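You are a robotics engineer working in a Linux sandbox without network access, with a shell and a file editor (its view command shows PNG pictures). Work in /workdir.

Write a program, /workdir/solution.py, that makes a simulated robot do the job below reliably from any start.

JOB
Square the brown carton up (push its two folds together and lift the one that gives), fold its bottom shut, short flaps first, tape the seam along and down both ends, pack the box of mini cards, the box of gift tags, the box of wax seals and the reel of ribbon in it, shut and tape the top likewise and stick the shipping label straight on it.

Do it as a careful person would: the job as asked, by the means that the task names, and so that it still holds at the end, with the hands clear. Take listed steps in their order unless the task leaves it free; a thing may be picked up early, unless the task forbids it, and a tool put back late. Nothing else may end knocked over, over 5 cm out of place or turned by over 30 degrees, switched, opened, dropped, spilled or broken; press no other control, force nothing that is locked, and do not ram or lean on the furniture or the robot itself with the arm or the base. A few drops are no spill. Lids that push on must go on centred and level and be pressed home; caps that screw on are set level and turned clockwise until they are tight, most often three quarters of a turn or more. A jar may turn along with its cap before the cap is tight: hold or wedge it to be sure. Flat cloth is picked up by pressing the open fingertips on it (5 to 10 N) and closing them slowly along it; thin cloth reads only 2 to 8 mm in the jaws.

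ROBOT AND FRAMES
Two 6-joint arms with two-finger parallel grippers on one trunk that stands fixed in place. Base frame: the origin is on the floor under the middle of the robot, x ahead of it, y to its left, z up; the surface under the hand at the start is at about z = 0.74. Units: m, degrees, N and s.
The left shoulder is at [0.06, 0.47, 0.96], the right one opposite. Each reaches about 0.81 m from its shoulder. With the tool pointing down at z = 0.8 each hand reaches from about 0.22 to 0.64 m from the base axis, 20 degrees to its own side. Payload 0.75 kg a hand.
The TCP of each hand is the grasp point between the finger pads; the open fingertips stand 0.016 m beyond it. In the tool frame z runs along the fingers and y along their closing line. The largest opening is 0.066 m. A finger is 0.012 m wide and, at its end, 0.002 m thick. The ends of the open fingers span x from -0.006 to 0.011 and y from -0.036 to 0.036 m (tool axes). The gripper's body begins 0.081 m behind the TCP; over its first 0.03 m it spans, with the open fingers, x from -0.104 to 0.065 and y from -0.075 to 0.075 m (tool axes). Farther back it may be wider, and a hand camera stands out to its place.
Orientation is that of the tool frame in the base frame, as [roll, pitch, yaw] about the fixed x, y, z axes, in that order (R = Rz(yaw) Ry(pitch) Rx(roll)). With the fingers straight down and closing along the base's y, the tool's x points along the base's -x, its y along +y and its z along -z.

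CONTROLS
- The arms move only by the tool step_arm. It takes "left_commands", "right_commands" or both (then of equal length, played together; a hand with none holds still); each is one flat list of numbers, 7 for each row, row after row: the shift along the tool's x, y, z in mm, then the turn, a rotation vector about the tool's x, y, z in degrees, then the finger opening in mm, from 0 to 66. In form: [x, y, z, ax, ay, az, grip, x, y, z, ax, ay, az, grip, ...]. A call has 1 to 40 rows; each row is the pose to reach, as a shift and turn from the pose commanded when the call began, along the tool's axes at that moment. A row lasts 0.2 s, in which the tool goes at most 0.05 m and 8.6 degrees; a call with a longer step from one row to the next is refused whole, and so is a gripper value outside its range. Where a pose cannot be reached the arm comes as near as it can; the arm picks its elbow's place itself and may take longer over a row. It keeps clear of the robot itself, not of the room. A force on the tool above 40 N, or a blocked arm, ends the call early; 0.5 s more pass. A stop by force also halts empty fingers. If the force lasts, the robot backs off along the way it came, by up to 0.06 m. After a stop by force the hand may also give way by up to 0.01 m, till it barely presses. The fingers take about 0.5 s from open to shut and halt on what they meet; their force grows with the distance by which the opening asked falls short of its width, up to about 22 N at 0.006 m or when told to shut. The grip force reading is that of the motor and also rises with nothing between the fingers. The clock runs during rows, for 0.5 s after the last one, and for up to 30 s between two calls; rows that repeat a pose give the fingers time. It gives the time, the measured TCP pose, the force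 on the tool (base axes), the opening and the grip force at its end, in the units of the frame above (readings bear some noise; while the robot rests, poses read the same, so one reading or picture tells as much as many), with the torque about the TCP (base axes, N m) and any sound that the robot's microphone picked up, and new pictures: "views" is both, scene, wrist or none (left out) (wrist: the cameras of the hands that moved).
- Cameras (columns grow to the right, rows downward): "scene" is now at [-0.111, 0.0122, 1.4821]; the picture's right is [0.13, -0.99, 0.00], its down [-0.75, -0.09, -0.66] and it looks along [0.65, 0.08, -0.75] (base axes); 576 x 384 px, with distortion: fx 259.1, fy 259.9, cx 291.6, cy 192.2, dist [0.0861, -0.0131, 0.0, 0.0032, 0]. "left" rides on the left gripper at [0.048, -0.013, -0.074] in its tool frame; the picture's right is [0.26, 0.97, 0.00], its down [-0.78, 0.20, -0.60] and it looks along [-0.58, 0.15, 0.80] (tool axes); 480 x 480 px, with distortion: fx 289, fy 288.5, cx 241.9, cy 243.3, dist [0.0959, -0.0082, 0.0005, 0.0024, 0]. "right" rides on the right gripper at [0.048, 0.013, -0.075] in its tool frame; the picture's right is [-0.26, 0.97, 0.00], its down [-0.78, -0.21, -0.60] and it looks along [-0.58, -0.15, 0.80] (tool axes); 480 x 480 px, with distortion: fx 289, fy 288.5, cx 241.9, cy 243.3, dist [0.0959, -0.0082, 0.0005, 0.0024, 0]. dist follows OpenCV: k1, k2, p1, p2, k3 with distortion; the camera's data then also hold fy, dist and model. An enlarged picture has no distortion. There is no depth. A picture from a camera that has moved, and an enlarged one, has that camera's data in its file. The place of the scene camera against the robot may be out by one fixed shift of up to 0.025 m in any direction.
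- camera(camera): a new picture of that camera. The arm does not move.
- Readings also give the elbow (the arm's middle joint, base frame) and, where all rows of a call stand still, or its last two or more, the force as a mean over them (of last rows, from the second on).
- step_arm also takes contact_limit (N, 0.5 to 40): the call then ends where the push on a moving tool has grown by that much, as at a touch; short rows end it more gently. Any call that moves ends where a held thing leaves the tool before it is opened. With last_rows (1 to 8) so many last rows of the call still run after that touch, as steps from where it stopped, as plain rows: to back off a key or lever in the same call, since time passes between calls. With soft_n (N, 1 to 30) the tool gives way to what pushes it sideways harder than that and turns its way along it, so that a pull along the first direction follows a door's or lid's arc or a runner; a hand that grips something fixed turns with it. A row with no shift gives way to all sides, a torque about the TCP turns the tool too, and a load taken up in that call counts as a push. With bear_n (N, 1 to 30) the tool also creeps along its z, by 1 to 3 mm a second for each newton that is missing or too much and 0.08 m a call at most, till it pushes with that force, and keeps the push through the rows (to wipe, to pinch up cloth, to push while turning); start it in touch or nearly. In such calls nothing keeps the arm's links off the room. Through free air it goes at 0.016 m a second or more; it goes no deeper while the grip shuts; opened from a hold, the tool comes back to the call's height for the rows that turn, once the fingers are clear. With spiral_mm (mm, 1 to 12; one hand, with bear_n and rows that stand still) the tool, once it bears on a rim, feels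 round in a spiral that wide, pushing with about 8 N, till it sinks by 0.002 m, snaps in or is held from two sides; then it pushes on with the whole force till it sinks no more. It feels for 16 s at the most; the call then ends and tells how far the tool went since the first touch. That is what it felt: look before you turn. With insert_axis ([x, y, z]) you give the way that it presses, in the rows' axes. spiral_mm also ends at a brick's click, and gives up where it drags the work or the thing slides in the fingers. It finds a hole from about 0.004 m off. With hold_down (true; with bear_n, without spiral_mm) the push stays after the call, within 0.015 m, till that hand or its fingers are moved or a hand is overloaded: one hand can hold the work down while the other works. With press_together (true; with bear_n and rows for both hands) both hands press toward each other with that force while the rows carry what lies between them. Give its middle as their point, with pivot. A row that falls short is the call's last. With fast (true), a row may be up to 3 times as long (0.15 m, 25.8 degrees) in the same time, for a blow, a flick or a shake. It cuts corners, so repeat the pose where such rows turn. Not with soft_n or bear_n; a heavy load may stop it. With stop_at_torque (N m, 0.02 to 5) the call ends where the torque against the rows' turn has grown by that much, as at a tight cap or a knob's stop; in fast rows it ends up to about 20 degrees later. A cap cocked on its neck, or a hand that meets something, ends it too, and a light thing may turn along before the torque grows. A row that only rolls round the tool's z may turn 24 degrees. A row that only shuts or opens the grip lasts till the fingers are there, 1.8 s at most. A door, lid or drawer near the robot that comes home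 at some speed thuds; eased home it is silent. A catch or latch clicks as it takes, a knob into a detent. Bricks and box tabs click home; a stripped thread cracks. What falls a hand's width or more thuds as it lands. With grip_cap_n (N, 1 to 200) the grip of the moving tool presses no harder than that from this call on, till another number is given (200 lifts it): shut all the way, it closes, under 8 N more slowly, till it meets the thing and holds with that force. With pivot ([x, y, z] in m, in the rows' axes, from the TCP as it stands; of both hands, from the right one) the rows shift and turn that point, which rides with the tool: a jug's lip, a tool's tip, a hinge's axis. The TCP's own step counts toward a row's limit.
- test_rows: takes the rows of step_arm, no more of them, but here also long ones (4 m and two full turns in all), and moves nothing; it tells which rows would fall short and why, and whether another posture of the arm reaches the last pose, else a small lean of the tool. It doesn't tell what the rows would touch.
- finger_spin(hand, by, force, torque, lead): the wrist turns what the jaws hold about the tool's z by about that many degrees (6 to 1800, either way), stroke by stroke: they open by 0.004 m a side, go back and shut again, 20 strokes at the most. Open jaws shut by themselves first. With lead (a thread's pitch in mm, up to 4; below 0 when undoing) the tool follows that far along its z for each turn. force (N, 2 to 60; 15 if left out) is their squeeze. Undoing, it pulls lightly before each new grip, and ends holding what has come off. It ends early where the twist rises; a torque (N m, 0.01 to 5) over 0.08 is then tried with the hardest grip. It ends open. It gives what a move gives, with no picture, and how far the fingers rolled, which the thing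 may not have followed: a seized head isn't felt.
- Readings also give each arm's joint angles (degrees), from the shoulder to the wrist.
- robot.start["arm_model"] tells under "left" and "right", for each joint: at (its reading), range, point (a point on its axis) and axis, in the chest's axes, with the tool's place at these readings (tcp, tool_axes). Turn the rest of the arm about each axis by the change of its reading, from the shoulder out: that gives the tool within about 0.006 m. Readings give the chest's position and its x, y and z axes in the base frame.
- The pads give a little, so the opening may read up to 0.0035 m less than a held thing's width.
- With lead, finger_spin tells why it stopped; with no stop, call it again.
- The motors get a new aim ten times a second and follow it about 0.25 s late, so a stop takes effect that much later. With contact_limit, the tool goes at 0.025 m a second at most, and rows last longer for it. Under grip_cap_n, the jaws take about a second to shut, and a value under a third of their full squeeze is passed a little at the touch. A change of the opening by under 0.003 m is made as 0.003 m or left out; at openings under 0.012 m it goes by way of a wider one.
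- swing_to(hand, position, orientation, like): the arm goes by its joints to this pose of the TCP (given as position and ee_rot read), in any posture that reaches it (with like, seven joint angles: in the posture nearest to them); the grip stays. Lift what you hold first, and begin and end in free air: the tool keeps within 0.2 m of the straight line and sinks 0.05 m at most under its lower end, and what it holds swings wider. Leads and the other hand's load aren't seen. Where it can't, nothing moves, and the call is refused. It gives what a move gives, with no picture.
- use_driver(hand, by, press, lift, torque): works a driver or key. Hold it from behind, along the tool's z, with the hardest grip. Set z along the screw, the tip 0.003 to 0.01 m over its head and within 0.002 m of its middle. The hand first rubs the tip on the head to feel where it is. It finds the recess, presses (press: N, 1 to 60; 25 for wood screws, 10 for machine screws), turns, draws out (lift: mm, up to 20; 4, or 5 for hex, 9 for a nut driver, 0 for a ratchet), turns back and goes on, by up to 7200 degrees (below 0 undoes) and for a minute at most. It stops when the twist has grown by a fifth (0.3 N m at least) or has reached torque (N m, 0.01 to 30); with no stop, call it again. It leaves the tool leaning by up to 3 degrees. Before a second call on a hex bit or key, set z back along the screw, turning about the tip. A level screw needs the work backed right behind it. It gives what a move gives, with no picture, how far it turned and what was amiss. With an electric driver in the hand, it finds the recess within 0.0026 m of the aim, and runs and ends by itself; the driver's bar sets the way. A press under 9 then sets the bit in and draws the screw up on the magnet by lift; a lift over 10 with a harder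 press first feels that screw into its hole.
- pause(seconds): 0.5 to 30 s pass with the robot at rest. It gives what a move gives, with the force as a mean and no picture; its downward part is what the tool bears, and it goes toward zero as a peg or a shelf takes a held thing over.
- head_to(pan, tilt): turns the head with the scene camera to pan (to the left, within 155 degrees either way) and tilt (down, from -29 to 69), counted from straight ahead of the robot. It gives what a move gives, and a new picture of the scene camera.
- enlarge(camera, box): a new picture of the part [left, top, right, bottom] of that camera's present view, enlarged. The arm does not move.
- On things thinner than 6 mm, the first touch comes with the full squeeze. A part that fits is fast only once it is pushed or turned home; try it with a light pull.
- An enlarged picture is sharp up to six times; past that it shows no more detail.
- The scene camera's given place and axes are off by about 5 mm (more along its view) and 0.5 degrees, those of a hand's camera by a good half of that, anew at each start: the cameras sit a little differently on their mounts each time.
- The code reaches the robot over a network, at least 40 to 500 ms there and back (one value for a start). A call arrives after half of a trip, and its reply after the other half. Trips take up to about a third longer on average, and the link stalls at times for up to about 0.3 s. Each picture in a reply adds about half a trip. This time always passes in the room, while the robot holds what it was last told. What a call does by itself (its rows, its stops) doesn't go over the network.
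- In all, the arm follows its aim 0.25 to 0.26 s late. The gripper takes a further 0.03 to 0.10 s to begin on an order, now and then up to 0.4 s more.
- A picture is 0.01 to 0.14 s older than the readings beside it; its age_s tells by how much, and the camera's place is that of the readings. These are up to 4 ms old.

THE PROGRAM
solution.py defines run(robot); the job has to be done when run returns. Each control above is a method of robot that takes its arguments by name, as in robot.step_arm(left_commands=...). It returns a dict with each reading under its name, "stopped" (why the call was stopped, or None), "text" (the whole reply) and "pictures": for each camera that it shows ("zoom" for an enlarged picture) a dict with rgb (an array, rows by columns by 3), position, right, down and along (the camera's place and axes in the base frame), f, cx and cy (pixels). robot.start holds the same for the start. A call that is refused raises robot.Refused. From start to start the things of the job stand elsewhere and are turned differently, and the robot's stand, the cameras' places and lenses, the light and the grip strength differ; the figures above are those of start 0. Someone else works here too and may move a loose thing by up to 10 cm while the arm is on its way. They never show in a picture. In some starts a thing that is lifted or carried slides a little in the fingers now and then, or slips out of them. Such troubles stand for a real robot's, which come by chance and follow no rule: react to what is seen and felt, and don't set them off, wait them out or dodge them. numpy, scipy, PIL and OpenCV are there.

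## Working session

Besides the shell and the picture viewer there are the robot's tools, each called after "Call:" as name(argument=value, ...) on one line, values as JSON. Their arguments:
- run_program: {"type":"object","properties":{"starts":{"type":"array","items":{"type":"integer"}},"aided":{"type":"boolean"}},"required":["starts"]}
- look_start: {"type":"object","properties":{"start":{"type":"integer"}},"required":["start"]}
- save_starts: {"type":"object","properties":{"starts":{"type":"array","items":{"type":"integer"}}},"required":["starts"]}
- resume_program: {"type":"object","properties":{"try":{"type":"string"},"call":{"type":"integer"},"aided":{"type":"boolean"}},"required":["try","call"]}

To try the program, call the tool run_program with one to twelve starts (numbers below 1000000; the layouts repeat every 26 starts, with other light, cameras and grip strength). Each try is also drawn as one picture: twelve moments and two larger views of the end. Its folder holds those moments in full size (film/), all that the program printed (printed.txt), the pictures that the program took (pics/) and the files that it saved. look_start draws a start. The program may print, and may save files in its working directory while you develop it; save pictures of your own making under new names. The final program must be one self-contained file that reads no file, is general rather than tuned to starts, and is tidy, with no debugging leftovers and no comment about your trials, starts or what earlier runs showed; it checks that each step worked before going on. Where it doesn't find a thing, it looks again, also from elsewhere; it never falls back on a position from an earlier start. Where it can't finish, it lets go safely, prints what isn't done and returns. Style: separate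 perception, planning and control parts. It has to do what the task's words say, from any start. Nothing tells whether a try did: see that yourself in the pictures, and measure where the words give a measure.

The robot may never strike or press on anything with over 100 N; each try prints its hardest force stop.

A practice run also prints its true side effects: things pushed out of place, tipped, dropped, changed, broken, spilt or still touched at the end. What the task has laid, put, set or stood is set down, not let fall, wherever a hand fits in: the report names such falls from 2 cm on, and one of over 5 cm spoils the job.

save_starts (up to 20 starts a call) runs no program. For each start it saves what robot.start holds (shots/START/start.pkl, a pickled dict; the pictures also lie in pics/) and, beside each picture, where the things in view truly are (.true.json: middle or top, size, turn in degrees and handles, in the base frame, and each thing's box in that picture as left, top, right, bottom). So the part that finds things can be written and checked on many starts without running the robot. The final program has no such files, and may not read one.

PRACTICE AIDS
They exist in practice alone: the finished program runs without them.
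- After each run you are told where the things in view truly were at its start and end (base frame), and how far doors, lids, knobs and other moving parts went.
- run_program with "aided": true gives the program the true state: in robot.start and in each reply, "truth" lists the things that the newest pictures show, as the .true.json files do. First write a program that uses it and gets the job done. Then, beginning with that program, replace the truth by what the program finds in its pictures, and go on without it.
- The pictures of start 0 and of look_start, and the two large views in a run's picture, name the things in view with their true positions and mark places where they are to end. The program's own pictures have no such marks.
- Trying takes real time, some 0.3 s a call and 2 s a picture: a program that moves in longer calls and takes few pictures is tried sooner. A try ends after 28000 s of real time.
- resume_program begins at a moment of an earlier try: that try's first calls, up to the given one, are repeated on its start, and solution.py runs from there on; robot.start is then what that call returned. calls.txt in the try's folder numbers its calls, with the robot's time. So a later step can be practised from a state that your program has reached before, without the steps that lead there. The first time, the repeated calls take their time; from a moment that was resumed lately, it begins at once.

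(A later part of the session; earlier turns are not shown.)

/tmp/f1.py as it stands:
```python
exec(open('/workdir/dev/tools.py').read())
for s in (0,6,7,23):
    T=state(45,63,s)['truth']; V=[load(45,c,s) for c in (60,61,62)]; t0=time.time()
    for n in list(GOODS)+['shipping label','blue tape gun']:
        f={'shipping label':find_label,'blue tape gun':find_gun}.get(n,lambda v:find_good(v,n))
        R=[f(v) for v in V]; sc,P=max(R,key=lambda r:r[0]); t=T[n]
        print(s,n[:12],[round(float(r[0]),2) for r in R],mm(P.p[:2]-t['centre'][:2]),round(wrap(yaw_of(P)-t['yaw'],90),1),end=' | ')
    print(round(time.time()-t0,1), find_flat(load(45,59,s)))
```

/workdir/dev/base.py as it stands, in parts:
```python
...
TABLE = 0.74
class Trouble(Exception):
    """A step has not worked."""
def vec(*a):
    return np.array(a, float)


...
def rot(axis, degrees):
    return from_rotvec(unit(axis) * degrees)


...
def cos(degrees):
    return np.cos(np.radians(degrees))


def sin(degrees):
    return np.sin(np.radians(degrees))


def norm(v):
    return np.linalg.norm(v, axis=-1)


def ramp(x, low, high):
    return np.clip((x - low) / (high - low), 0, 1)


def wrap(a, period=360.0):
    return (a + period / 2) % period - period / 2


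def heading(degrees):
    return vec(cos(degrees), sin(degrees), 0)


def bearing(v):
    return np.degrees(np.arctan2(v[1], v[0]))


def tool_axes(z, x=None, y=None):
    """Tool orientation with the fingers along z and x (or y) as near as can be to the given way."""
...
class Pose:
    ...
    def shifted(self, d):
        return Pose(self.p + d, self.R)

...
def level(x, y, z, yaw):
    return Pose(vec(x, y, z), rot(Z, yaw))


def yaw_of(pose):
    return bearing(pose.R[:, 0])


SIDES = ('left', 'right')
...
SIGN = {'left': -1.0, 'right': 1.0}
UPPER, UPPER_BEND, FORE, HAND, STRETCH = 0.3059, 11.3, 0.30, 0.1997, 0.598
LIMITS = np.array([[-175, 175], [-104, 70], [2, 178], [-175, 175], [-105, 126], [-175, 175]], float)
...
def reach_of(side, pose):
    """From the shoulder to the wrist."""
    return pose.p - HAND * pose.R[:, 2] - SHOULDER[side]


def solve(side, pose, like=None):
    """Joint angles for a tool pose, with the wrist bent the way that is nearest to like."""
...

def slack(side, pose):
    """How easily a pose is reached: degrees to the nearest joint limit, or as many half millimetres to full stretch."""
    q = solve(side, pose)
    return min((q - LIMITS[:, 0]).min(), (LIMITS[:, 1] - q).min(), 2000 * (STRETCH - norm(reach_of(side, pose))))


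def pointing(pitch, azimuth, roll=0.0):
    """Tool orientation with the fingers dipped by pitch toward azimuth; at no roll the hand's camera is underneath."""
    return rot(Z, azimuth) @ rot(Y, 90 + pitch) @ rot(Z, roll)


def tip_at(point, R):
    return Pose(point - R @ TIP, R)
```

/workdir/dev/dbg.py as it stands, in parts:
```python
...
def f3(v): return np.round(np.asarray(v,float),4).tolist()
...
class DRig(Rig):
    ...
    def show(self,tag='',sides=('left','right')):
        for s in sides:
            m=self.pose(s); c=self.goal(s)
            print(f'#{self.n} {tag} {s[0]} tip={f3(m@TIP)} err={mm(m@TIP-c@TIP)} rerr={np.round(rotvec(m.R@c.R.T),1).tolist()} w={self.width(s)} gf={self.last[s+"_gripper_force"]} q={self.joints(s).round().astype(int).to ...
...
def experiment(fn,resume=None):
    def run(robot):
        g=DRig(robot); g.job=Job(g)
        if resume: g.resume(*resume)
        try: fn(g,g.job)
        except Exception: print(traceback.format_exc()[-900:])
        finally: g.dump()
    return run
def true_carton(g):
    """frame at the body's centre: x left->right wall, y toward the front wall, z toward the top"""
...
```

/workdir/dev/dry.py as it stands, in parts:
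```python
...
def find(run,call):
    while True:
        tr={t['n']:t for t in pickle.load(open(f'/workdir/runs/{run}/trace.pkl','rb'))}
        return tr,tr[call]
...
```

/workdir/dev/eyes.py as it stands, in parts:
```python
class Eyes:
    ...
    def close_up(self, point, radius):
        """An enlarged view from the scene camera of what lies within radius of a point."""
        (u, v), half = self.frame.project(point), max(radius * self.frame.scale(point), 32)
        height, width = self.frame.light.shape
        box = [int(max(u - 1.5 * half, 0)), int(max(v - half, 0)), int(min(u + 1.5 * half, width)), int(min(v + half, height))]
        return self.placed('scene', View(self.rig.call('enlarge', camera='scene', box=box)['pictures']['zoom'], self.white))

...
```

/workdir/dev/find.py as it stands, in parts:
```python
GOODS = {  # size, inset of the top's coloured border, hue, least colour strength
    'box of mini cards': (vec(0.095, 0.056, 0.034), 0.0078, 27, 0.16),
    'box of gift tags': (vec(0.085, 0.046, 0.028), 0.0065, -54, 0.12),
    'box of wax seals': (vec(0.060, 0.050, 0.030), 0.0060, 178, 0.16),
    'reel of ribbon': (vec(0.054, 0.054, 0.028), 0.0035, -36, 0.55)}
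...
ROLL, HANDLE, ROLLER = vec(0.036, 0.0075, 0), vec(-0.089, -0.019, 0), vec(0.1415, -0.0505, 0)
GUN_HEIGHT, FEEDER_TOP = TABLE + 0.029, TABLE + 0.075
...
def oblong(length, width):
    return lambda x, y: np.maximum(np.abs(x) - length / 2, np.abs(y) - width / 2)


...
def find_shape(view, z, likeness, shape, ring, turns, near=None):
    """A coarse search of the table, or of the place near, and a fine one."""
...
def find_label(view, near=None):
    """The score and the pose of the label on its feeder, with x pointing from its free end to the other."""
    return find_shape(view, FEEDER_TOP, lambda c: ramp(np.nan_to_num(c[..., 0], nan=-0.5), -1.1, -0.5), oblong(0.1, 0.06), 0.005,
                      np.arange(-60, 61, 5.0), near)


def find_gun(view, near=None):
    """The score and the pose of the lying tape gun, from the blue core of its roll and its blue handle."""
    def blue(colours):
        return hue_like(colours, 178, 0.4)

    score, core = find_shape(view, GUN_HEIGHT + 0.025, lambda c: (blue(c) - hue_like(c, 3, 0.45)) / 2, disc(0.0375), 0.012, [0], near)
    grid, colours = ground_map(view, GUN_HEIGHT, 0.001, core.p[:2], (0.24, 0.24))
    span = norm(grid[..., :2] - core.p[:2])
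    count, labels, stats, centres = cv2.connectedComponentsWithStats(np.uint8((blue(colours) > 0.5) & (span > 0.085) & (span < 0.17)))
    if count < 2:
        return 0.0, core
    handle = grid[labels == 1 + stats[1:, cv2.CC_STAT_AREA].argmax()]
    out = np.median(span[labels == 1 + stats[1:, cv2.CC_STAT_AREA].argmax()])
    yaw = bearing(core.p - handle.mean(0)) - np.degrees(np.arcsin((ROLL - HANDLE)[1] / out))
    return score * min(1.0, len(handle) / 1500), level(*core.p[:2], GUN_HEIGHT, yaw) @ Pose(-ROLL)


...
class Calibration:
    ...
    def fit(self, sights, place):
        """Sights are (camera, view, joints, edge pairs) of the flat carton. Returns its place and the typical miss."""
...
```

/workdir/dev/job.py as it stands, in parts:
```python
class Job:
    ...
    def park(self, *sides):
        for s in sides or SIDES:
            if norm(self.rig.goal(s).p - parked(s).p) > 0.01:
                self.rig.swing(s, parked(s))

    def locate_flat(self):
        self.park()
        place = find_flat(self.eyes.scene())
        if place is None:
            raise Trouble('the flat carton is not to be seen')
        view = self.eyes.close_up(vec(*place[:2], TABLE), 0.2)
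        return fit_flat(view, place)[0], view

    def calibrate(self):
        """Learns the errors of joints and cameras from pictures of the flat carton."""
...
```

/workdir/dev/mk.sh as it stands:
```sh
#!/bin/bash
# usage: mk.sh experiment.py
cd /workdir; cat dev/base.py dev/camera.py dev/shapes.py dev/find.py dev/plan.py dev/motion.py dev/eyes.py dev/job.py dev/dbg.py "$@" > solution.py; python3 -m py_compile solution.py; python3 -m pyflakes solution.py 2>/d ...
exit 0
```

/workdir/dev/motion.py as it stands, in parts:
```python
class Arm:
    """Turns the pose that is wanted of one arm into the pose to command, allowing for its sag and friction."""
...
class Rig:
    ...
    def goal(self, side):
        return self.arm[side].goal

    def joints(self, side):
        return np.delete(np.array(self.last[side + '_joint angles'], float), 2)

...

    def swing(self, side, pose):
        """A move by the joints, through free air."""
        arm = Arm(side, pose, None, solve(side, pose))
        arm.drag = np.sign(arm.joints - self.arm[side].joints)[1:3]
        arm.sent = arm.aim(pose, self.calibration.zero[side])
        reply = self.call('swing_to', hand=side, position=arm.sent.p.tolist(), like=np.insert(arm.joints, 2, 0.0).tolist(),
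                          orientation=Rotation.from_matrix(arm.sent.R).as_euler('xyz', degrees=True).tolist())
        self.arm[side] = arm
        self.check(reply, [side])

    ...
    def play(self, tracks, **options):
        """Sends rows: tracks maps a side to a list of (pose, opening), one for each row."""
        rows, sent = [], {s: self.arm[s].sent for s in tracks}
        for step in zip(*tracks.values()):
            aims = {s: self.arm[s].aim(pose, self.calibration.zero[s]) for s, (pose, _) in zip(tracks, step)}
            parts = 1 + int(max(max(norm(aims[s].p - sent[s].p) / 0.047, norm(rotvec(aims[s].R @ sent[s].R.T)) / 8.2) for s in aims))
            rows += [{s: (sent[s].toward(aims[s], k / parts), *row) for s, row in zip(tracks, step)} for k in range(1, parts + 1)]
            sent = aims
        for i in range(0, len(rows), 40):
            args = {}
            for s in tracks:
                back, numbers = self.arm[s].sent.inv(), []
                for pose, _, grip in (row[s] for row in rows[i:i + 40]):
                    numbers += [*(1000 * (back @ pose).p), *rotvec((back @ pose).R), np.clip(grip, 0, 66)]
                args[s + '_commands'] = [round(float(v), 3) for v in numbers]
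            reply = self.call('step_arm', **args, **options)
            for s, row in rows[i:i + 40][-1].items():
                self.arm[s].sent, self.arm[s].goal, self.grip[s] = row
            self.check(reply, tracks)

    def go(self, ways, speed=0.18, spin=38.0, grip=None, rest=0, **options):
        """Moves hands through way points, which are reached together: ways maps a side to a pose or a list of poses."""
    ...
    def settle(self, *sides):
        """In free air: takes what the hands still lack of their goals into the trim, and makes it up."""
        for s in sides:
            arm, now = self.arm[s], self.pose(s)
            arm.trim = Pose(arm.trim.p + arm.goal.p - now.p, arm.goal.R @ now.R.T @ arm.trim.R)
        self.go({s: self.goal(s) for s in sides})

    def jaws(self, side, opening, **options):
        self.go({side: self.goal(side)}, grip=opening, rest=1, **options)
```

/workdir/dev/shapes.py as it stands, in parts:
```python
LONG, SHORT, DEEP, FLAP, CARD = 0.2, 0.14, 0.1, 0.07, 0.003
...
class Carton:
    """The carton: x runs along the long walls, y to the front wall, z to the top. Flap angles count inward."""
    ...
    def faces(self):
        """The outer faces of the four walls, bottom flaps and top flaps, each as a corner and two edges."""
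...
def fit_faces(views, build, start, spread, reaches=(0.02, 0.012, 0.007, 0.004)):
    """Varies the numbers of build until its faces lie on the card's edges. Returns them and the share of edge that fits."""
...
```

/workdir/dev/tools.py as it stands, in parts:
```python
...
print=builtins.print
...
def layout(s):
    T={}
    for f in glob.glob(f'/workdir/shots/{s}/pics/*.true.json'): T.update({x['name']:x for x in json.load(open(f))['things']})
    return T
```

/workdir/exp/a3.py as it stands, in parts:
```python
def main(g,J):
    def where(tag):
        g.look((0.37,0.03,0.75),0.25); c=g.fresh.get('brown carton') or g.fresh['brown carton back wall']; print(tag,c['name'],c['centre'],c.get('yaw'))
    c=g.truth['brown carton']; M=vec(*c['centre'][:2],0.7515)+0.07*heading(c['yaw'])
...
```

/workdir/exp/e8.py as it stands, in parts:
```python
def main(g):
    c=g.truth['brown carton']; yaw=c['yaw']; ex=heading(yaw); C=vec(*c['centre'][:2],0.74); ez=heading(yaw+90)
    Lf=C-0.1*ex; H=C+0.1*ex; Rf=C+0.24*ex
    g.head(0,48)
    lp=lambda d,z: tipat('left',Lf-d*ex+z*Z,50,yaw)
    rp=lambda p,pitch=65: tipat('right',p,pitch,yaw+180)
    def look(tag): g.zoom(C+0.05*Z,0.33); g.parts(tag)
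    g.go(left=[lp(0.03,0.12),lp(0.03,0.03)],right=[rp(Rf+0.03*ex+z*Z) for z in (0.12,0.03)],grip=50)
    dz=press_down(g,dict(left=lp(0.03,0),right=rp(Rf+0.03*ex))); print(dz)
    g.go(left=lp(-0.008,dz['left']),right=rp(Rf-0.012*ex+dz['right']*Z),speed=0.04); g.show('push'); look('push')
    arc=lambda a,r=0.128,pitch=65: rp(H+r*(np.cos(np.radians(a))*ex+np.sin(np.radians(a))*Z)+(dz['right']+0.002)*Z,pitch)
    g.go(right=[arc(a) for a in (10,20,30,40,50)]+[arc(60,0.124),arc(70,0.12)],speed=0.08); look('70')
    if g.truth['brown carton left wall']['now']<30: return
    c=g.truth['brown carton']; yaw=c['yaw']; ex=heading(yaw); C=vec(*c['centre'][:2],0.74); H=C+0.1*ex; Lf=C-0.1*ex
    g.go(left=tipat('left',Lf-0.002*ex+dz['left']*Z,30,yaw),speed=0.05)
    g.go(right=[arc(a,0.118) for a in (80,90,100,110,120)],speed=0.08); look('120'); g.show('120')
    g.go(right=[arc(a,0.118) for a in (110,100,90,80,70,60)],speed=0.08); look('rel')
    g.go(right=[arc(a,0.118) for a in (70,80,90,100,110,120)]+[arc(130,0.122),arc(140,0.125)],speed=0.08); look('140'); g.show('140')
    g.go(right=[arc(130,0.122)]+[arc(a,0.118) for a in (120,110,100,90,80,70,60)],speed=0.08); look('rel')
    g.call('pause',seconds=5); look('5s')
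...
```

```bash
cd /workdir && python3 - <<'E'
s=open('dev/find.py').read()
a=s.index("    return find_shape(view, FEEDER_TOP"); b=s.index("def find_gun")
s=s[:a]+'''    return max((find_shape(view, FEEDER_TOP, lambda c: ramp(np.nan_to_num(c[..., 0], nan=grey), grey - 0.15, grey + 0.15),
                           oblong(0.1, 0.06), 0.004, np.arange(-50, 51, 5.0), near) for grey in (-0.4, -0.7, -1.0)), key=lambda f: f[0])


'''+s[b:]
open('dev/find.py','w').write(s)
E
sed -i "s/for n in list(GOODS)+\['shipping label','blue tape gun'\]/for n in ['shipping label']/" /tmp/f1.py; python3 /tmp/f1.py
python3 - <<'E'
exec(open('/workdir/dev/tools.py').read())
for s in range(26):
    T=layout(s); c=T.get('brown carton')
    if c is None:
        b=T['brown carton back wall']['centre']; l=T['brown carton left wall']['centre']; yaw=bearing(np.subtract(b,l)); M=np.array(l)+0.1*heading(yaw)
    else: yaw=c['yaw']; M=np.array(c['centre'])+0.07*heading(yaw)
    f=lambda n:tuple(np.round(np.array(T[n]['centre'][:2])*100).astype(int).tolist()) if n in T else None
    print(s,(M[:2]*100).round().astype(int),round(yaw),*[f(n) for n in GOODS],'gun',f('blue tape gun'),'lab',f('shipping label'))
E
```

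```text
0 shipping lab [0.33, 0.5, 0.71] [5.9, -6.1] 0.0 | 12.7 [  0.354  -0.102 -60.   ]
6 shipping lab [0.44, 0.49, 0.72] [-2.4, -7.1] -1.0 | 12.4 [  0.36    0.036 -80.   ]
7 shipping lab [0.37, 0.43, 0.69] [3.6, -3.4] -1.0 | 12.5 [  0.384  -0.06  -70.   ]
23 shipping lab [0.5, 0.5, 0.82] [0.6, -5.4] -1.0 | 12.4 [ 0.384  0.006 -5.   ]
0 [ 35 -10] -62 (42, 16) (32, 25) (57, 16) (53, -3) gun None lab (63, -29)
1 [ 38 -24] -99 (33, 11) (49, 18) (54, 6) (39, 0) gun (43, -50) lab (75, -33)
2 [45 -8] -78 (51, 18) (63, 8) (33, 33) (56, 31) gun (47, -33) lab (73, -28)
3 [ 42 -12] -58 (63, -11) (32, 13) (46, 20) (51, 11) gun None lab (68, -35)
4 [ 37 -13] -78 (35, 12) (53, 1) (41, 26) (47, 15) gun None lab (60, -26)
5 [ 36 -13] -94 (39, 14) (35, 26) (59, 1) (57, 22) gun (41, -40) lab (64, -35)
6 [36  4] 100 (58, 30) (34, 31) (47, 27) (55, 15) gun None lab (50, -26)
7 [38 -6] -72 (38, 35) (46, 29) (59, 32) (38, 21) gun (41, -32) lab (67, -21)
8 [ 44 -12] -90 (47, 12) (34, 24) (50, 23) (61, 20) gun None lab (65, -32)
9 [48 -6] -80 (38, 23) (47, 34) (37, 42) (66, 20) gun None lab (69, -20)
10 [47 -1] -105 (46, 26) (46, 36) (59, 34) (59, 23) gun (56, -32) lab (67, -16)
11 [ 37 -13] -128 (32, 15) (54, 13) (57, 28) (43, 20) gun (41, -46) lab (65, -31)
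12 [47 -6] -106 (31, 30) (43, 29) (47, 18) (62, 25) gun None lab (65, -27)
13 [42 -9] -92 (50, 30) (42, 12) (58, 22) (42, 21) gun None lab (69, -29)
14 [ 42 -12] -72 (47, 14) (39, 32) (53, 25) (65, 18) gun None lab (72, -30)
15 [42  1] -119 (40, 29) (36, 40) (51, 26) (61, 20) gun None lab (70, -16)
16 [44 -7] -90 (30, 24) (34, 38) (61, 23) (49, 28) gun (47, -42) lab (65, -27)
17 [ 41 -14] -81 (33, 15) (44, 11) (60, 27) (31, 30) gun (45, -42) lab (74, -28)
18 [38 -8] -80 (44, 19) (32, 21) (44, 32) (56, 15) gun None lab (63, -24)
19 [ 45 -17] -98 (41, 14) (32, 32) (62, 21) (52, 18) gun None lab (75, -34)
20 [37 -9] -103 (40, 22) (34, 32) (49, 31) (55, 16) gun (48, -35) lab (71, -27)
21 [ 51 -19] -74 (60, 24) (38, 28) (51, 11) (38, 13) gun None lab (74, -29)
22 [41  3] -116 (59, 36) (34, 42) (34, 29) (48, 27) gun None lab (61, -11)
23 [38  1] 174 (32, 28) (54, 29) (46, 23) (37, 38) gun None lab (60, -22)
24 [ 42 -19] -121 (38, 9) (39, 20) (56, 18) (57, 8) gun (44, -48) lab (76, -34)
25 [40 -7] -69 (37, 23) (60, 24) (47, 21) (55, 7) gun None lab (63, -24)
```

```bash
cd /workdir
cat >> dev/find.py <<'E'
def lying_carton(x, y, yaw, corner):
    """The opened carton lying on its front wall, whose middle is at x, y."""
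    way = heading(yaw)
    middle = vec(x, y, TABLE + CARD) + SHORT / 2 * (cos(corner) * way + sin(corner) * Z)
    return Carton(Pose(middle, np.column_stack([way, -Z, np.cross(Z, way)])), corner)


def standing_carton(upright, x, y, yaw, corner, *flaps):
    """The carton on its shut bottom, or else upside down on its open flaps; flaps are the angles of the upper four."""
    height = TABLE + DEEP / 2 + (CARD if upright else 0.0705)
    return Carton(level(x, y, height, yaw), corner, [90 * upright] * 4, flaps)


E
cat >> dev/plan.py <<'E'
SITE = vec(0.365, -0.045, -55.0)


def stop_pose(front, back, lift, pitch):
    """The left fingertips by the near fold of the lying carton; front is the frame of its front wall."""
    return tip_at(front @ vec(-LONG / 2 - back, 0, lift), pointing(pitch, yaw_of(front)))


def lift_pose(front, angle, radius, lift=0.0):
    """The right fingertips on the wall that rises."""
    return tip_at(front @ vec(LONG / 2 + radius * cos(angle), 0, radius * sin(angle) + lift), pointing(65, yaw_of(front) + 180))


def flap_pinch(carton, back, bend):
    """The right hand on the back bottom flap, which it bends outward."""
    hinge = carton @ Pose(vec(0, -SHORT / 2 - CARD / 2, -DEEP / 2), rot(X, -bend))
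    R = tool_axes(vec(-sin(40), 0, cos(40)), x=Z)
    return hinge @ Pose(-0.055 * Z - back * R[:, 2], R)


def standing_up(start, site):
    """The carton's poses from lying to hanging upside down a little above the site."""
    end = Pose(vec(*site[:2], TABLE + DEEP / 2 + FLAP), rot(Z, site[2]) @ rot(X, 180))
    poses = []
    for t in np.linspace(0, 1, 11):
        pose = Pose(start.p + t * (end.p - start.p), rot(Z, t * wrap(site[2] - yaw_of(start))) @ start.R @ rot(X, -90 * t))
        pose.p[2] = TABLE + 0.073 * cos(90 * t) + 0.1205 * sin(90 * t) + 0.05 * min(1, 4 * t)
        poses.append(pose)
    return poses


def short_flap_pose(rim, side, angle, radius=0.052, gap=0.004):
    """A fingertip on the outside of a short flap; rim is the frame of the carton's upper rim, with x along the seam."""
    inward = -SIGN[side] * X
    point = -inward * LONG / 2 + (radius * cos(angle) + gap * sin(angle) - 0.009) * Z + (radius * sin(angle) - gap * cos(angle)) * inward
    return rim @ tip_at(point, pointing(np.interp(angle, (0, 90), (30, 42)), bearing(inward)))


def pliers_pose(rim, side, inward, up):
    """The open jaws over a short wall and its flap."""
    options = [rim @ tip_at(vec(SIGN[side] * (LONG / 2 - inward), -0.012 * way, up - CARD), tool_axes(vec(0, -way * sin(3), -cos(3)), x=way * Y))
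               for way in (1, -1)]
    return min(options, key=lambda pose: abs(solve(side, pose)[5]))


def long_flap_pose(rim, side, inward, up, along=0.0):
    """A fingertip on the outside of a long flap, so far inward of and above its hinge."""
    pitch, turn = (35, 25) if side == 'left' else (35, 0)
    return rim @ tip_at(vec(along, -SIGN[side] * (SHORT / 2 - inward), up), pointing(pitch, SIGN[side] * 90 + turn))


def gun_pose(rim, along, up, lean):
    """The tape gun with its roller's axle at this place over the seam, and its handle leaning ahead."""
    x = -(cos(lean) * Z + sin(lean) * X)
    R = np.column_stack([x, np.cross(Y, x), Y])
    return rim @ Pose(vec(along, 0, up + CARD) - R @ ROLLER, R)


def grip_on_gun(angle):
    """The hand on the gun's handle, in the gun's frame; the angle counts from the handle toward the roll's axis."""
    return Pose(vec(-0.102, HANDLE[1], 0), tool_axes(vec(cos(angle), 0, sin(angle)), y=Y))


E
cat > /tmp/p1.py <<'E'
exec(open('/workdir/dev/tools.py').read())
def path(side,poses):
    best=None
    for like in (np.zeros(6),vec(0,0,0,180,0,0)):
        q=like; m=1e9; Q=[]
        for P in poses:
            n=solve(side,P,q)
            if Q: n[[3,5]]=q[[3,5]]+wrap(n[[3,5]]-q[[3,5]])
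            q=n; Q.append(q); m=min(m,(q-LIMITS[:,0]).min(),(LIMITS[:,1]-q).min())
        if best is None or m>best[0]: best=m,np.abs(np.array(Q)[:,4]).min()
    return f'{best[0]:.0f}/{best[1]:.0f}/{1000*(STRETCH-max(norm(reach_of(side,P)) for P in poses)):.0f}'
if __name__=='__main__':
  for site in ((0.365,-0.045,-55),(0.36,-0.03,-55),(0.36,-0.03,-65),(0.35,-0.04,-45),(0.38,-0.03,-55)):
    for z in (0.9105,0.843):
        rim=level(site[0],site[1],z,site[2]); o=[]
        for s in SIDES:
            o.append(f'{s[0]}: short '+path(s,[short_flap_pose(rim,s,a) for a in range(-50,91,10)]))
            o.append('pl '+path(s,[pliers_pose(rim,s,0.012,u) for u in (0.085,0,-0.036)]))
            o.append('long '+path(s,[long_flap_pose(rim,s,*p) for p in ((-0.06,0.05),(0.012,0.052),(0.05,0))]))
        G=grip_on_gun(55)
        o.append('gun '+path('right',[gun_pose(rim,*p)@G for p in [(-0.15,-0.04,3),(-0.085,-0.04,3),(-0.098,0.028,3),(0,0,3),(0.14,0,3),(0.14,0,20),(0.14,0,40),(0.14,0,60),(0.09,-0.05,60)]]))
        print(site,z,' '.join(o))
  for yaw in (-100,-85,-70,-60):
    for x,y in ((0.40,-0.05),(0.45,-0.1),(0.40,-0.17)):
        F=level(x,y,TABLE,yaw)@Pose(-0.07*X); C=lying_carton(*F.p[:2],yaw,90).pose
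        print(yaw,x,y,'stop',path('left',[stop_pose(F,0.02,0.1,50),stop_pose(F,0,0,50),stop_pose(F,0,0,36)]),'lift',path('right',[lift_pose(F,0,0.16,0.1)]+[lift_pose(F,a,0.12) for a in range(0,151,10)]),
          'pinch',path('right',[flap_pinch(C,0.07,15)]+[flap_pinch(P,0,15-1.5*i) for i,P in enumerate(standing_up(C,SITE))]))
E
python3 /tmp/p1.py
```

```text
(0.365, -0.045, -55) 0.9105 l: short 33/6/195 pl 31/74/30 long 17/71/8 r: short 30/77/74 pl 35/70/36 long 43/25/245 gun 47/37/45
(0.365, -0.045, -55) 0.843 l: short 40/7/204 pl 29/64/56 long 14/67/18 r: short 24/71/81 pl 31/60/63 long 38/28/253 gun 46/24/84
(0.36, -0.03, -55) 0.9105 l: short 38/5/210 pl 34/71/44 long 21/70/19 r: short 30/76/74 pl 34/71/30 long 46/26/233 gun 44/38/35
(0.36, -0.03, -55) 0.843 l: short 37/8/220 pl 32/62/71 long 17/66/30 r: short 24/71/80 pl 29/62/56 long 41/29/241 gun 44/25/71
(0.36, -0.03, -65) 0.9105 l: short 40/8/209 pl 34/71/43 long 12/82/-30 r: short 40/66/126 pl 36/69/43 long 52/36/212 gun 31/32/7
(0.36, -0.03, -65) 0.843 l: short 37/9/219 pl 32/62/70 long 6/78/-20 r: short 33/61/135 pl 32/59/70 long 43/36/220 gun 34/19/34
(0.35, -0.04, -45) 0.9105 l: short 45/19/196 pl 33/72/37 long 34/58/73 r: short 21/85/34 pl 33/71/29 long 37/16/260 gun 42/37/69
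(0.35, -0.04, -45) 0.843 l: short 43/17/206 pl 31/62/63 long 28/54/85 r: short 15/79/40 pl 29/62/55 long 32/21/269 gun 38/25/108
(0.38, -0.03, -55) 0.9105 l: short 20/3/200 pl 32/73/35 long 14/73/2 r: short 26/79/56 pl 30/73/17 long 46/23/225 gun 43/38/31
(0.38, -0.03, -55) 0.843 l: short 39/6/210 pl 30/63/61 long 12/69/13 r: short 20/73/62 pl 27/64/43 long 42/27/233 gun 43/25/68
-100 0.4 -0.05 stop 21/44/145 lift 24/23/69 pinch 21/12/-6
-100 0.45 -0.1 stop 13/50/77 lift 25/29/71 pinch 21/5/-6
-100 0.4 -0.17 stop 13/44/77 lift 38/27/155 pinch 21/5/-6
-85 0.4 -0.05 stop 29/30/215 lift 24/36/67 pinch 21/3/-6
-85 0.45 -0.1 stop 23/31/146 lift 24/42/68 pinch 21/9/-6
-85 0.4 -0.17 stop 22/25/137 lift 38/39/152 pinch 10/9/-6
-70 0.4 -0.05 stop 32/17/264 lift 23/50/64 pinch 10/16/-6
-70 0.45 -0.1 stop 28/16/194 lift 23/57/65 pinch 10/22/-6
-70 0.4 -0.17 stop 26/9/172 lift 33/48/148 pinch 10/24/-6
-60 0.4 -0.05 stop 33/5/278 lift 21/60/62 pinch 10/24/-6
-60 0.45 -0.1 stop 29/7/209 lift 16/63/48 pinch 10/32/-6
-60 0.4 -0.17 stop 27/4/176 lift 27/53/109 pinch 10/34/-6
```

```bash
cd /workdir && python3 - <<'E'
s=open('dev/plan.py').read()
s=s.replace("SITE = vec(0.365, -0.045, -55.0)","SITE = vec(0.355, -0.04, -50.0)").replace("vec(-sin(40), 0, cos(40))","vec(-sin(35), 0, cos(35))").replace("+ 0.05 * min(1, 4 * t)","+ 0.04 * min(1, 4 * t)")
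s=s.replace("pointing(np.interp(angle, (0, 90), (30, 42)), bearing(inward))","pointing(np.interp(angle, (0, 90), (30, 42)), 20 if side == 'left' else 180)")
open('dev/plan.py','w').write(s)
s=open('dev/base.py').read()
a=s.index('def slack'); b=s.index('def pointing')
s=s[:a]+'''def posture(side, poses):
    """The better of the wrist's two ways through these poses: its slack and the first joint angles.

    Slack is degrees to the nearest joint limit, or as many half millimetres to full stretch."""
    ways = []
    for q in (np.zeros(6), vec(0, 0, 0, 180, 0, 0)):
        path = []
        for pose in poses:
            q = solve(side, pose, q)
            path.append(path[-1] + wrap(q - path[-1]) if path else q)
        ways.append((np.minimum(path - LIMITS[:, 0], LIMITS[:, 1] - path).min(0), path[0]))
    margins, q = max(ways, key=lambda way: min(way[0][3:].min(), 40) - 0.01 * abs(way[1][3]))
    return min(margins.min(), min(2000 * (STRETCH - norm(reach_of(side, pose))) for pose in poses)), q


def slack(side, *poses):
    return posture(side, poses)[0]


'''+s[b:]
open('dev/base.py','w').write(s)
s=open('dev/motion.py').read()
s=s.replace('''    def swing(self, side, pose):
        """A move by the joints, through free air."""
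        arm = Arm(side, pose, None, solve(side, pose))''','''    def swing(self, side, pose, *then):
        """A move by the joints, through free air, into a posture that also suits the poses to follow."""
        arm = Arm(side, pose, None, posture(side, (pose,) + then)[1])''')
s=s.replace('''        rows, sent = [], {s: self.arm[s].sent for s in tracks}
''','''        rows, sent = [], {s: self.arm[s].sent for s in tracks}
        for s in tracks:
            self.arm[s].joints[3] = self.joints(s)[3]
''')
open('dev/motion.py','w').write(s)
E
cat >> dev/job.py <<'E'

    def see_lying(self, front, corner):
        """The front wall's frame and the corner's angle of the lying carton, which is about as given."""
        view = self.eyes.close_up(front.p + 0.06 * Z, 0.19)
        fits = [fit_faces([view], lambda x: lying_carton(*x).faces(), (*front.p[:2], yaw_of(front), guess), (0.015, 0.015, 5, 12))
                for guess in (corner, corner - 12, corner + 12)]
        x, share = max(fits, key=lambda fit: fit[1])
        note(self, 'lying', x, share)
        return level(x[0], x[1], TABLE, x[2]), x[3], share

    def square(self, place):
        """Pushes the two folds together, lifts the one that gives and bends the creases until the carton stays square."""
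        rig = self.rig
        front = level(place[0], place[1], TABLE, place[2]) @ Pose(-SHORT / 2 * X)
        arc = [lift_pose(front, a, 0.12) for a in range(0, 151, 15)]
        rig.swing('left', stop_pose(front, 0.02, 0.12, 50), stop_pose(front, 0, 0, 36))
        rig.swing('right', lift_pose(front, 0, 0.16, 0.12), *arc)
        rig.go({'left': stop_pose(front, 0.02, 0.025, 50), 'right': lift_pose(front, 0, 0.16, 0.025)}, grip=50)
        rig.settle(*SIDES)
        rig.go({'left': [stop_pose(front, 0.02, 0.001, 50), stop_pose(front, -0.005, 0.001, 50)],
                'right': [lift_pose(front, 0, 0.16), lift_pose(front, 0, 0.13)]}, speed=0.04, rest=1)
        rig.show('push')
        rig.go({'right': [lift_pose(front, a, np.interp(a, (40, 70), (0.129, 0.12))) for a in range(10, 71, 10)]}, speed=0.08)
        front, corner, _ = self.see_lying(front, 66)
        if corner < 40:
            raise Trouble('the fold did not rise')
        peak = 139.0
        for _ in range(4):
            rig.go({'left': stop_pose(front, 0.001, 0.003, 36)}, speed=0.06)
            rig.go({'right': [lift_pose(front, a, 0.118) for a in range(80, 121, 10)]}, speed=0.08)
            rig.go({'left': [stop_pose(front, 0.09, 0.02, 36), stop_pose(front, 0.16, 0.15, 36)]})
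            angle = 135.0
            rig.go({'right': lift_pose(front, angle, 0.122)}, speed=0.05)
            for _ in range(3):
                front, corner, _ = self.see_lying(front, angle - 9)
                if corner > peak - 1:
                    break
                angle += min(peak - corner, 15)
                rig.go({'right': lift_pose(front, angle, 0.122)}, speed=0.05)
            rig.go({'right': [lift_pose(front, a, 0.122) for a in np.linspace(angle, 70, 7)] + [lift_pose(front, 45, 0.22)]}, speed=0.12)
            front, rest, _ = self.see_lying(front, 88)
            if rest > 88:
                return front, rest
            peak = corner + 91 - rest
            rig.go({'left': [stop_pose(front, 0.09, 0.03, 36), stop_pose(front, 0.02, 0.005, 36)],
                    'right': [lift_pose(front, 55, 0.15), lift_pose(front, 70, 0.118)]})
        raise Trouble('the carton does not stay square')

    def see_standing(self, flaps, spread=10):
        """Fits the standing carton, with its upper flaps at about these angles."""
        view = self.eyes.close_up(self.rim.p - 0.02 * Z, 0.17)
        start = (*self.rim.p[:2], yaw_of(self.rim), 90, *flaps)
        x, share = fit_faces([view], lambda x: standing_carton(self.upright, *x).faces(), start, (0.015, 0.015, 6, 5) + (spread,) * 4,
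                             (0.03, 0.02, 0.012, 0.007, 0.004))
        note(self, 'standing', x, share)
        self.rim, self.corner, self.flaps = self.rim_at(x), x[3], x[4:]
        return share

    def rim_at(self, place):
        return level(place[0], place[1], TABLE + DEEP + (CARD if self.upright else 0.0705), place[2])

    def stand_up(self, front, corner):
        """Takes the carton by a flap and stands it upside down on the site."""
        rig, start = self.rig, lying_carton(*front.p[:2], yaw_of(front), corner).pose
        start = start.shifted(SHORT / 2 * cos(corner) * start.R[:, 0])
        poses = standing_up(start, SITE)
        way = [flap_pinch(pose, 0, 12 - 1.2 * i) for i, pose in enumerate(poses)]
        before = [flap_pinch(start, 0.07, 20).shifted(0.08 * Z), flap_pinch(start, 0.055, 12)]
        self.park('left')
        rig.go({'right': rig.goal('right').shifted(0.08 * Z)})
        rig.swing('right', *before, *way)
        rig.go({'right': before[1]}, grip=45)
        rig.settle('right')
        rig.go({'right': way[0]}, speed=0.08)
        rig.jaws('right', 0)
        rig.show('pinch', ['right'])
        rig.go({'right': way[1:]}, speed=0.1)
        rig.go({'right': way[-1].shifted(-0.043 * Z)}, speed=0.04)
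        rig.jaws('right', 30)
        rig.go({'right': [flap_pinch(poses[-1], back, 0).shifted(-0.04 * Z) for back in (0.04, 0.11)]})
        self.upright = False
        self.rim = self.rim_at(SITE)
        self.park('right')
        self.see_standing((0, 0, 0, 0), 4)

    def fold_short_flaps(self, start=0):
        """Pushes both short flaps in at once, then creases each between the jaws until it stays down."""
        rig = self.rig
        for s in SIDES:
            rig.swing(s, short_flap_pose(self.rim, s, start, 0.14, 0.06), *(short_flap_pose(self.rim, s, a) for a in (start, 45, 90)))
        rig.go({s: short_flap_pose(self.rim, s, start, gap=0.025) for s in SIDES}, grip=0)
        rig.settle(*SIDES)
        rig.go({s: [short_flap_pose(self.rim, s, a) for a in np.linspace(start, 105, 8)] for s in SIDES}, speed=0.05)
        rig.show('short')
        self.see_standing((0, 95, 0, 95))
        rig.go({s: [short_flap_pose(self.rim, s, a) for a in (70, 40)] + [short_flap_pose(self.rim, s, 0, 0.13, 0.05)] for s in SIDES}, speed=0.1)
        self.park()
        self.see_standing((0, 52, 0, 52))
        for s in SIDES:
            rig.swing(s, pliers_pose(self.rim, s, 0.012, 0.1))
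            rig.go({s: pliers_pose(self.rim, s, 0.012, 0.06)}, grip=46)
            rig.settle(s)
            rig.go({s: pliers_pose(self.rim, s, 0.012, -0.036)}, speed=0.05)
            rig.show('pliers', [s])
            for opening in (30, 22, 15):
                rig.go({s: pliers_pose(self.rim, s, opening / 2000 - 0.003, -0.036)}, grip=opening, rest=2)
            rig.go({s: pliers_pose(self.rim, s, 0.012, -0.036)}, grip=46, rest=1)
            rig.go({s: pliers_pose(self.rim, s, 0.012, 0.1)}, speed=0.1)
            self.park(s)
            self.see_standing((0, 92 if s == 'right' else self.flaps[1], 0, 92))
E
cat >> dev/dbg.py <<'E'
def note(J,tag,x,share):
    g=J.rig
    try:
        C,w=true_carton(g); T=g.fresh; t=f3(T['brown carton']['centre'][:2] if tag=='lying' else C.p[:2])+[round(yaw_of(C),1),w]
        t+=[f"{k.split()[2][0]}{k.split()[3][0]}={v['now']}" for k,v in sorted(T.items()) if 'flap' in k and abs(v['now'])>2]
    except Exception as e: t='no truth'
    print(f'#{g.n}',tag,f3(x[:2]),np.round(x[2:],1).tolist(),round(share,2),'TRUE',*t)
E
cat > exp/a4.py <<'E'
def main(g,J):
    J.calibrate()
    place,v=J.locate_flat()
    front,c=J.square(place)
    J.stand_up(front,c)
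    J.fold_short_flaps()
run=experiment(main)
E
dev/mk.sh exp/a4.py; cat > dev/lg.sh <<'E'
#!/bin/bash
n=$(ls /workdir/runs | tail -1 | cut -c1-3); [ -n "$1" ] && n=$(printf %03d $1)
for d in /workdir/runs/${n}_start${2:-*}; do echo "== $d"; grep -v '^calibration' $d/log.txt | cut -c1-260; done
E
```

```text
(no output)
```

Call:
run_program(starts=[16,9], aided=true)

```text
start 16: the program ran to its end; ended at 142 s after 87 calls; force stops 0; side effects: order back bottom is still touched; picture: runs/048_start16/film.png
truly, at the start (base frame, m): brown carton middle [0.44, 0.0, 0.741], turned -90.0 degrees; box of mini cards middle [0.299, 0.243, 0.757], turned -88.0 degrees; brown carton inside top [0.395, 0.0, 0.813], turned -90.0 degrees; box of gift tags middle [0.345, 0.384, 0.754], turned -103.0 degrees; box of wax seals middle [0.606, 0.231, 0.755], turned -131.0 degrees; reel of ribbon middle [0.492, 0.278, 0.754], turned -41.0 degrees; shipping label middle [0.648, -0.27, 0.815], turned -90.0 degrees; brown carton back bottom flap middle [0.355, -0.14, 0.75], turned to 0.0 degrees (shut 90.0, open 0.0); brown carton front bottom flap middle [0.355, 0.0, 0.741], turned to 0.0 degrees (shut 90.0, open 0.0); brown carton back wall middle [0.44, -0.14, 0.75], turned to 178.0 degrees (shut 90.0, open 0.0); brown carton left bottom flap middle [0.358, 0.03, 0.747], turned to 0.0 degrees (shut 90.0, open 0.0); brown carton left wall middle [0.44, 0.03, 0.747], turned to 2.0 degrees (shut 90.0, open 0.0); brown carton back top flap middle [0.525, -0.14, 0.75], turned to 0.0 degrees (shut 90.0, open 0.0); brown carton front top flap middle [0.525, 0.0, 0.741], turned to 0.0 degrees (shut 90.0, open 0.0); brown carton left top flap middle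 [0.522, 0.03, 0.747], turned to 0.0 degrees (shut 90.0, open 0.0); blue tape gun middle [0.474, -0.416, 0.769], turned 10.0 degrees
truly, at the end (base frame, m): brown carton middle [0.382, 0.038, 0.843], turned -77.0 degrees; box of mini cards middle [0.299, 0.243, 0.757], turned -88.0 degrees; brown carton inside top [0.384, 0.036, 0.927], turned -77.0 degrees; box of gift tags middle [0.345, 0.384, 0.754], turned -103.0 degrees; box of wax seals middle [0.606, 0.231, 0.755], turned -131.0 degrees; reel of ribbon middle [0.492, 0.278, 0.754], turned -41.0 degrees; shipping label middle [0.648, -0.27, 0.815], turned -90.0 degrees; brown carton back bottom flap middle [0.389, 0.032, 1.009], turned to -0.1 degrees (shut 90.0, open 0.0); brown carton back wall middle [0.459, 0.051, 0.963], turned to 91.0 degrees (shut 90.0, open 0.0); brown carton left bottom flap middle [0.33, 0.125, 0.95], turned to 1.3 degrees (shut 90.0, open 0.0); brown carton right bottom flap middle [0.377, -0.072, 0.944], turned to -0.0 degrees (shut 90.0, open 0.0); brown carton front bottom flap middle [0.313, 0.02, 0.889], turned to 0.2 degrees (shut 90.0, open 0.0); brown carton left wall middle [0.397, 0.143, 0.906], turned to 89.0 degrees (shut 90.0, open 0.0); brown carton right wall middle [0.444, -0.054, 0.9], turned to 89.0 degrees (shut 90.0, open 0.0); brown carton back top flap middle [0.528, 0.069, 0.917], turned to 0.0 degrees (shut 90.0, open 0.0); brown carton left top flap middle [0.464, 0.161, 0.862], turned to -0.0 degrees (shut 90.0, open 0.0)
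truly, parts that move: brown carton back bottom flap turns from 90 (shut) to 0 (open) degrees: 0 at the start, -7.6 to 0 on the way, -0.1 at the end; brown carton front bottom flap turns from 90 (shut) to 0 (open) degrees: 0 at the start, 0 to 0.2 on the way, 0.2 at the end; brown carton back wall turns from 90 (shut) to 0 (open) degrees: 178 at the start, 45 to 178 on the way, 91 at the end; brown carton left bottom flap turns from 90 (shut) to 0 (open) degrees: 0 at the start, 0 to 1.3 on the way, 1.3 at the end; brown carton left wall turns from 90 (shut) to 0 (open) degrees: 2 at the start, 2 to 135 on the way, 89 at the end; brown carton back top flap turns from 90 (shut) to 0 (open) degrees: 0 at the start, 0 to 0 on the way, 0 at the end; brown carton front top flap turns from 90 (shut) to 0 (open) degrees: 0 at the start, 0 to 0.1 on the way, 0.1 at the end; brown carton left top flap turns from 90 (shut) to 0 (open) degrees: 0 at the start, 0 to 0 on the way, -0 at the end

start 9: the program ran to its end; ended at 106 s after 66 calls; force stops 1, the hardest at 40 N; side effects: order right is still touched; order left is still touched; picture: runs/048_start9/film.png
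truly, at the start (base frame, m): brown carton middle [0.472, 0.007, 0.741], turned -80.0 degrees; box of mini cards middle [0.378, 0.234, 0.757], turned -88.0 degrees; brown carton inside top [0.428, 0.0, 0.813], turned -80.0 degrees; box of gift tags middle [0.469, 0.345, 0.754], turned -128.0 degrees; box of wax seals middle [0.37, 0.419, 0.755], turned 40.0 degrees; reel of ribbon middle [0.664, 0.202, 0.754], turned 37.0 degrees; shipping label middle [0.69, -0.204, 0.815], turned -83.0 degrees; brown carton left wall middle [0.466, 0.037, 0.747], turned to 2.0 degrees (shut 90.0, open 0.0); brown carton left bottom flap middle [0.386, 0.023, 0.747], turned to 0.0 degrees (shut 90.0, open 0.0); brown carton front bottom flap middle [0.388, -0.008, 0.741], turned to 0.0 degrees (shut 90.0, open 0.0); brown carton left top flap middle [0.547, 0.051, 0.747], turned to 0.0 degrees (shut 90.0, open 0.0); brown carton back bottom flap middle [0.412, -0.145, 0.75], turned to 0.0 degrees (shut 90.0, open 0.0); brown carton front top flap middle [0.556, 0.022, 0.741], turned to 0.0 degrees (shut 90.0, open 0.0); brown carton back wall middle [0.496, -0.131, 0.75], turned to 178.0 degrees (shut 90.0, open 0.0); pack of tissue paper middle [0.585, 0.5, 0.748], turned 2.0 degrees; brown carton back top flap middle [0.58, -0.116, 0.75], turned to 0.0 degrees (shut 90.0, open 0.0)
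truly, at the end (base frame, m): brown carton middle [0.48, 0.014, 0.772], turned -76.0 degrees; box of mini cards middle [0.378, 0.234, 0.757], turned -88.0 degrees; brown carton inside top [0.431, 0.025, 0.84], turned -76.0 degrees; box of gift tags middle [0.469, 0.345, 0.754], turned -128.0 degrees; box of wax seals middle [0.37, 0.419, 0.755], turned 40.0 degrees; reel of ribbon middle [0.664, 0.202, 0.754], turned 37.0 degrees; shipping label middle [0.69, -0.204, 0.815], turned -83.0 degrees; brown carton left wall middle [0.473, 0.043, 0.769], turned to 2.0 degrees (shut 90.0, open 0.0); brown carton right wall middle [0.518, -0.142, 0.828], turned to 2.0 degrees (shut 90.0, open 0.0); brown carton left top flap middle [0.552, 0.063, 0.768], turned to 0.0 degrees (shut 90.0, open 0.0); brown carton back wall middle [0.511, -0.113, 0.824], turned to 178.0 degrees (shut 90.0, open 0.0); brown carton left bottom flap middle [0.393, 0.024, 0.769], turned to 0.0 degrees (shut 90.0, open 0.0); brown carton right bottom flap middle [0.439, -0.162, 0.828], turned to -0.0 degrees (shut 90.0, open 0.0); brown carton front top flap middle [0.563, 0.034, 0.772], turned to -0.0 degrees (shut 90.0, open 0.0); brown carton back top flap middle [0.594, -0.092, 0.824], turned to 0.0 degrees (shut 90.0, open 0.0); brown carton front bottom flap middle [0.397, -0.006, 0.773], turned to 0.0 degrees (shut 90.0, open 0.0)
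truly, parts that move: brown carton left wall turns from 90 (shut) to 0 (open) degrees: 2 at the start, 2 to 2 on the way, 2 at the end; brown carton left bottom flap turns from 90 (shut) to 0 (open) degrees: 0 at the start, 0 to 0 on the way, 0 at the end; brown carton front bottom flap turns from 90 (shut) to 0 (open) degrees: 0 at the start, 0 to 0 on the way, 0 at the end; brown carton left top flap turns from 90 (shut) to 0 (open) degrees: 0 at the start, 0 to 0 on the way, 0 at the end; brown carton back bottom flap turns from 90 (shut) to 0 (open) degrees: 0 at the start, 0 to 0 on the way, 0 at the end; brown carton front top flap turns from 90 (shut) to 0 (open) degrees: 0 at the start, 0 to 0 on the way, -0 at the end; brown carton back wall turns from 90 (shut) to 0 (open) degrees: 178 at the start, 178 to 178 on the way, 178 at the end; brown carton back top flap turns from 90 (shut) to 0 (open) degrees: 0 at the start, 0 to 0 on the way, 0 at the end
```

```bash
cd /workdir && dev/lg.sh
```

```text
== /workdir/runs/048_start16
#65 push l tip=[0.4565, 0.1145, 0.7444] err=[9.4, 11.4, 3.4] rerr=[-0.3, -0.6, 1.0] w=0.0503 gf=1.2 q=[30, 43, 96, -114, -38, 67]
#65 push r tip=[0.4599, -0.2301, 0.7453] err=[10.4, -8.3, 5.3] rerr=[0.3, -0.9, -0.8] w=0.05 gf=0.0 q=[21, 36, 103, 36, 40, -99]
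#67 lying [0.4511, 0.0118] [-88.7, 71.3] 0.86 TRUE 0.444 0.003 -88.9 72.6
#72 lying [0.4509, 0.0199] [-88.4, 135.4] 0.82 TRUE 0.443 0.012 -88.9 135.0
#74 lying [0.4532, 0.0348] [-87.8, 135.4] 0.83 TRUE 0.445 0.027 -88.3 135.0
#76 lying [0.4577, 0.0559] [-87.1, 135.3] 0.82 TRUE 0.449 0.048 -87.7 135.0
#79 lying [0.4603, 0.0867] [-85.7, 90.3] 0.76 TRUE 0.453 0.078 -86.0 90.3
#86 pinch r tip=[0.3674, 0.0905, 0.8925] err=[-3.0, 2.7, -0.4] rerr=[0.1, -0.8, 0.2] w=0.002 gf=33.0 q=[72, 42, 96, 42, -44, -112]
  !! #87 right beyond reach by 0.013
  #87 step_arm stopped=None ['right hand out of reach, approached as far as the arm can: row 9 (row 9: joint 6 at its end (1 is at the shoul']
c)
    ~~~~~~~~~~^^^^^^^^^
  File "solution.py", line 906, in stand_up
    rig.go({'right': way[1:]}, speed=0.1)
    ~~~~~~^^^^^^^^^^^^^^^^^^^^^^^^^^^^^^^
  File "solution.py", line 751, in go
    self.play({s: [(w[i].toward(w[i + 1], t), self.grip[s] if grip is None else grip) for i, t in stops]
    ~~~~~~~~~^^^^^^^^^^^^^^^^^^^^^^^^^^^^^^^^^^^^^^^^^^^^^^^^^^^^^^^^^^^^^^^^^^^^^^^^^^^^^^^^^^^^^^^^^^^
               for s, w in ways.items()}, **options)
               ^^^^^^^^^^^^^^^^^^^^^^^^^^^^^^^^^^^^^
  File "solution.py", line 995, in play
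    return super().play(tracks,**o)
           ~~~~~~~~~~~~^^^^^^^^^^^^
  File "solution.py", line 738, in play
    self.check(reply, tracks)
    ~~~~~~~~~~^^^^^^^^^^^^^^^
  File "solution.py", line 716, in check
    raise Trouble('an arm was stopped (%s)' % (reply['stopped'] or 'out of reach'))
<run_path>.Trouble: an arm was stopped (out of reach)

wall 187 s, sim 142.1 calls 87
== /workdir/runs/048_start9
#65 push l tip=[0.4595, 0.1078, 0.7458] err=[10.4, 9.2, 4.8] rerr=[-0.8, -0.9, 0.9] w=0.0505 gf=0.8 q=[32, 42, 99, -107, -31, 66]
#65 push r tip=[0.5167, -0.2331, 0.742] err=[9.7, -12.0, 2.0] rerr=[-0.2, -1.1, -0.7] w=0.0502 gf=0.1 q=[16, 46, 83, 36, 50, -101]
  #66 step_arm stopped=stopped in row 14 (right hand): the force on the tool passed its limit at 40 N (the readin []
^^^^^
  File "solution.py", line 751, in go
    self.play({s: [(w[i].toward(w[i + 1], t), self.grip[s] if grip is None else grip) for i, t in stops]
    ~~~~~~~~~^^^^^^^^^^^^^^^^^^^^^^^^^^^^^^^^^^^^^^^^^^^^^^^^^^^^^^^^^^^^^^^^^^^^^^^^^^^^^^^^^^^^^^^^^^^
               for s, w in ways.items()}, **options)
               ^^^^^^^^^^^^^^^^^^^^^^^^^^^^^^^^^^^^^
  File "solution.py", line 995, in play
    return super().play(tracks,**o)
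           ~~~~~~~~~~~~^^^^^^^^^^^^
  File "solution.py", line 738, in play
    self.check(reply, tracks)
    ~~~~~~~~~~^^^^^^^^^^^^^^^
  File "solution.py", line 716, in check
    raise Trouble('an arm was stopped (%s)' % (reply['stopped'] or 'out of reach'))
<run_path>.Trouble: an arm was stopped (stopped in row 14 (right hand): the force on the tool passed its limit at 40 N (the readings are from after the stop); the commanded pose is now the measured one)

wall 149 s, sim 105.9 calls 66
```

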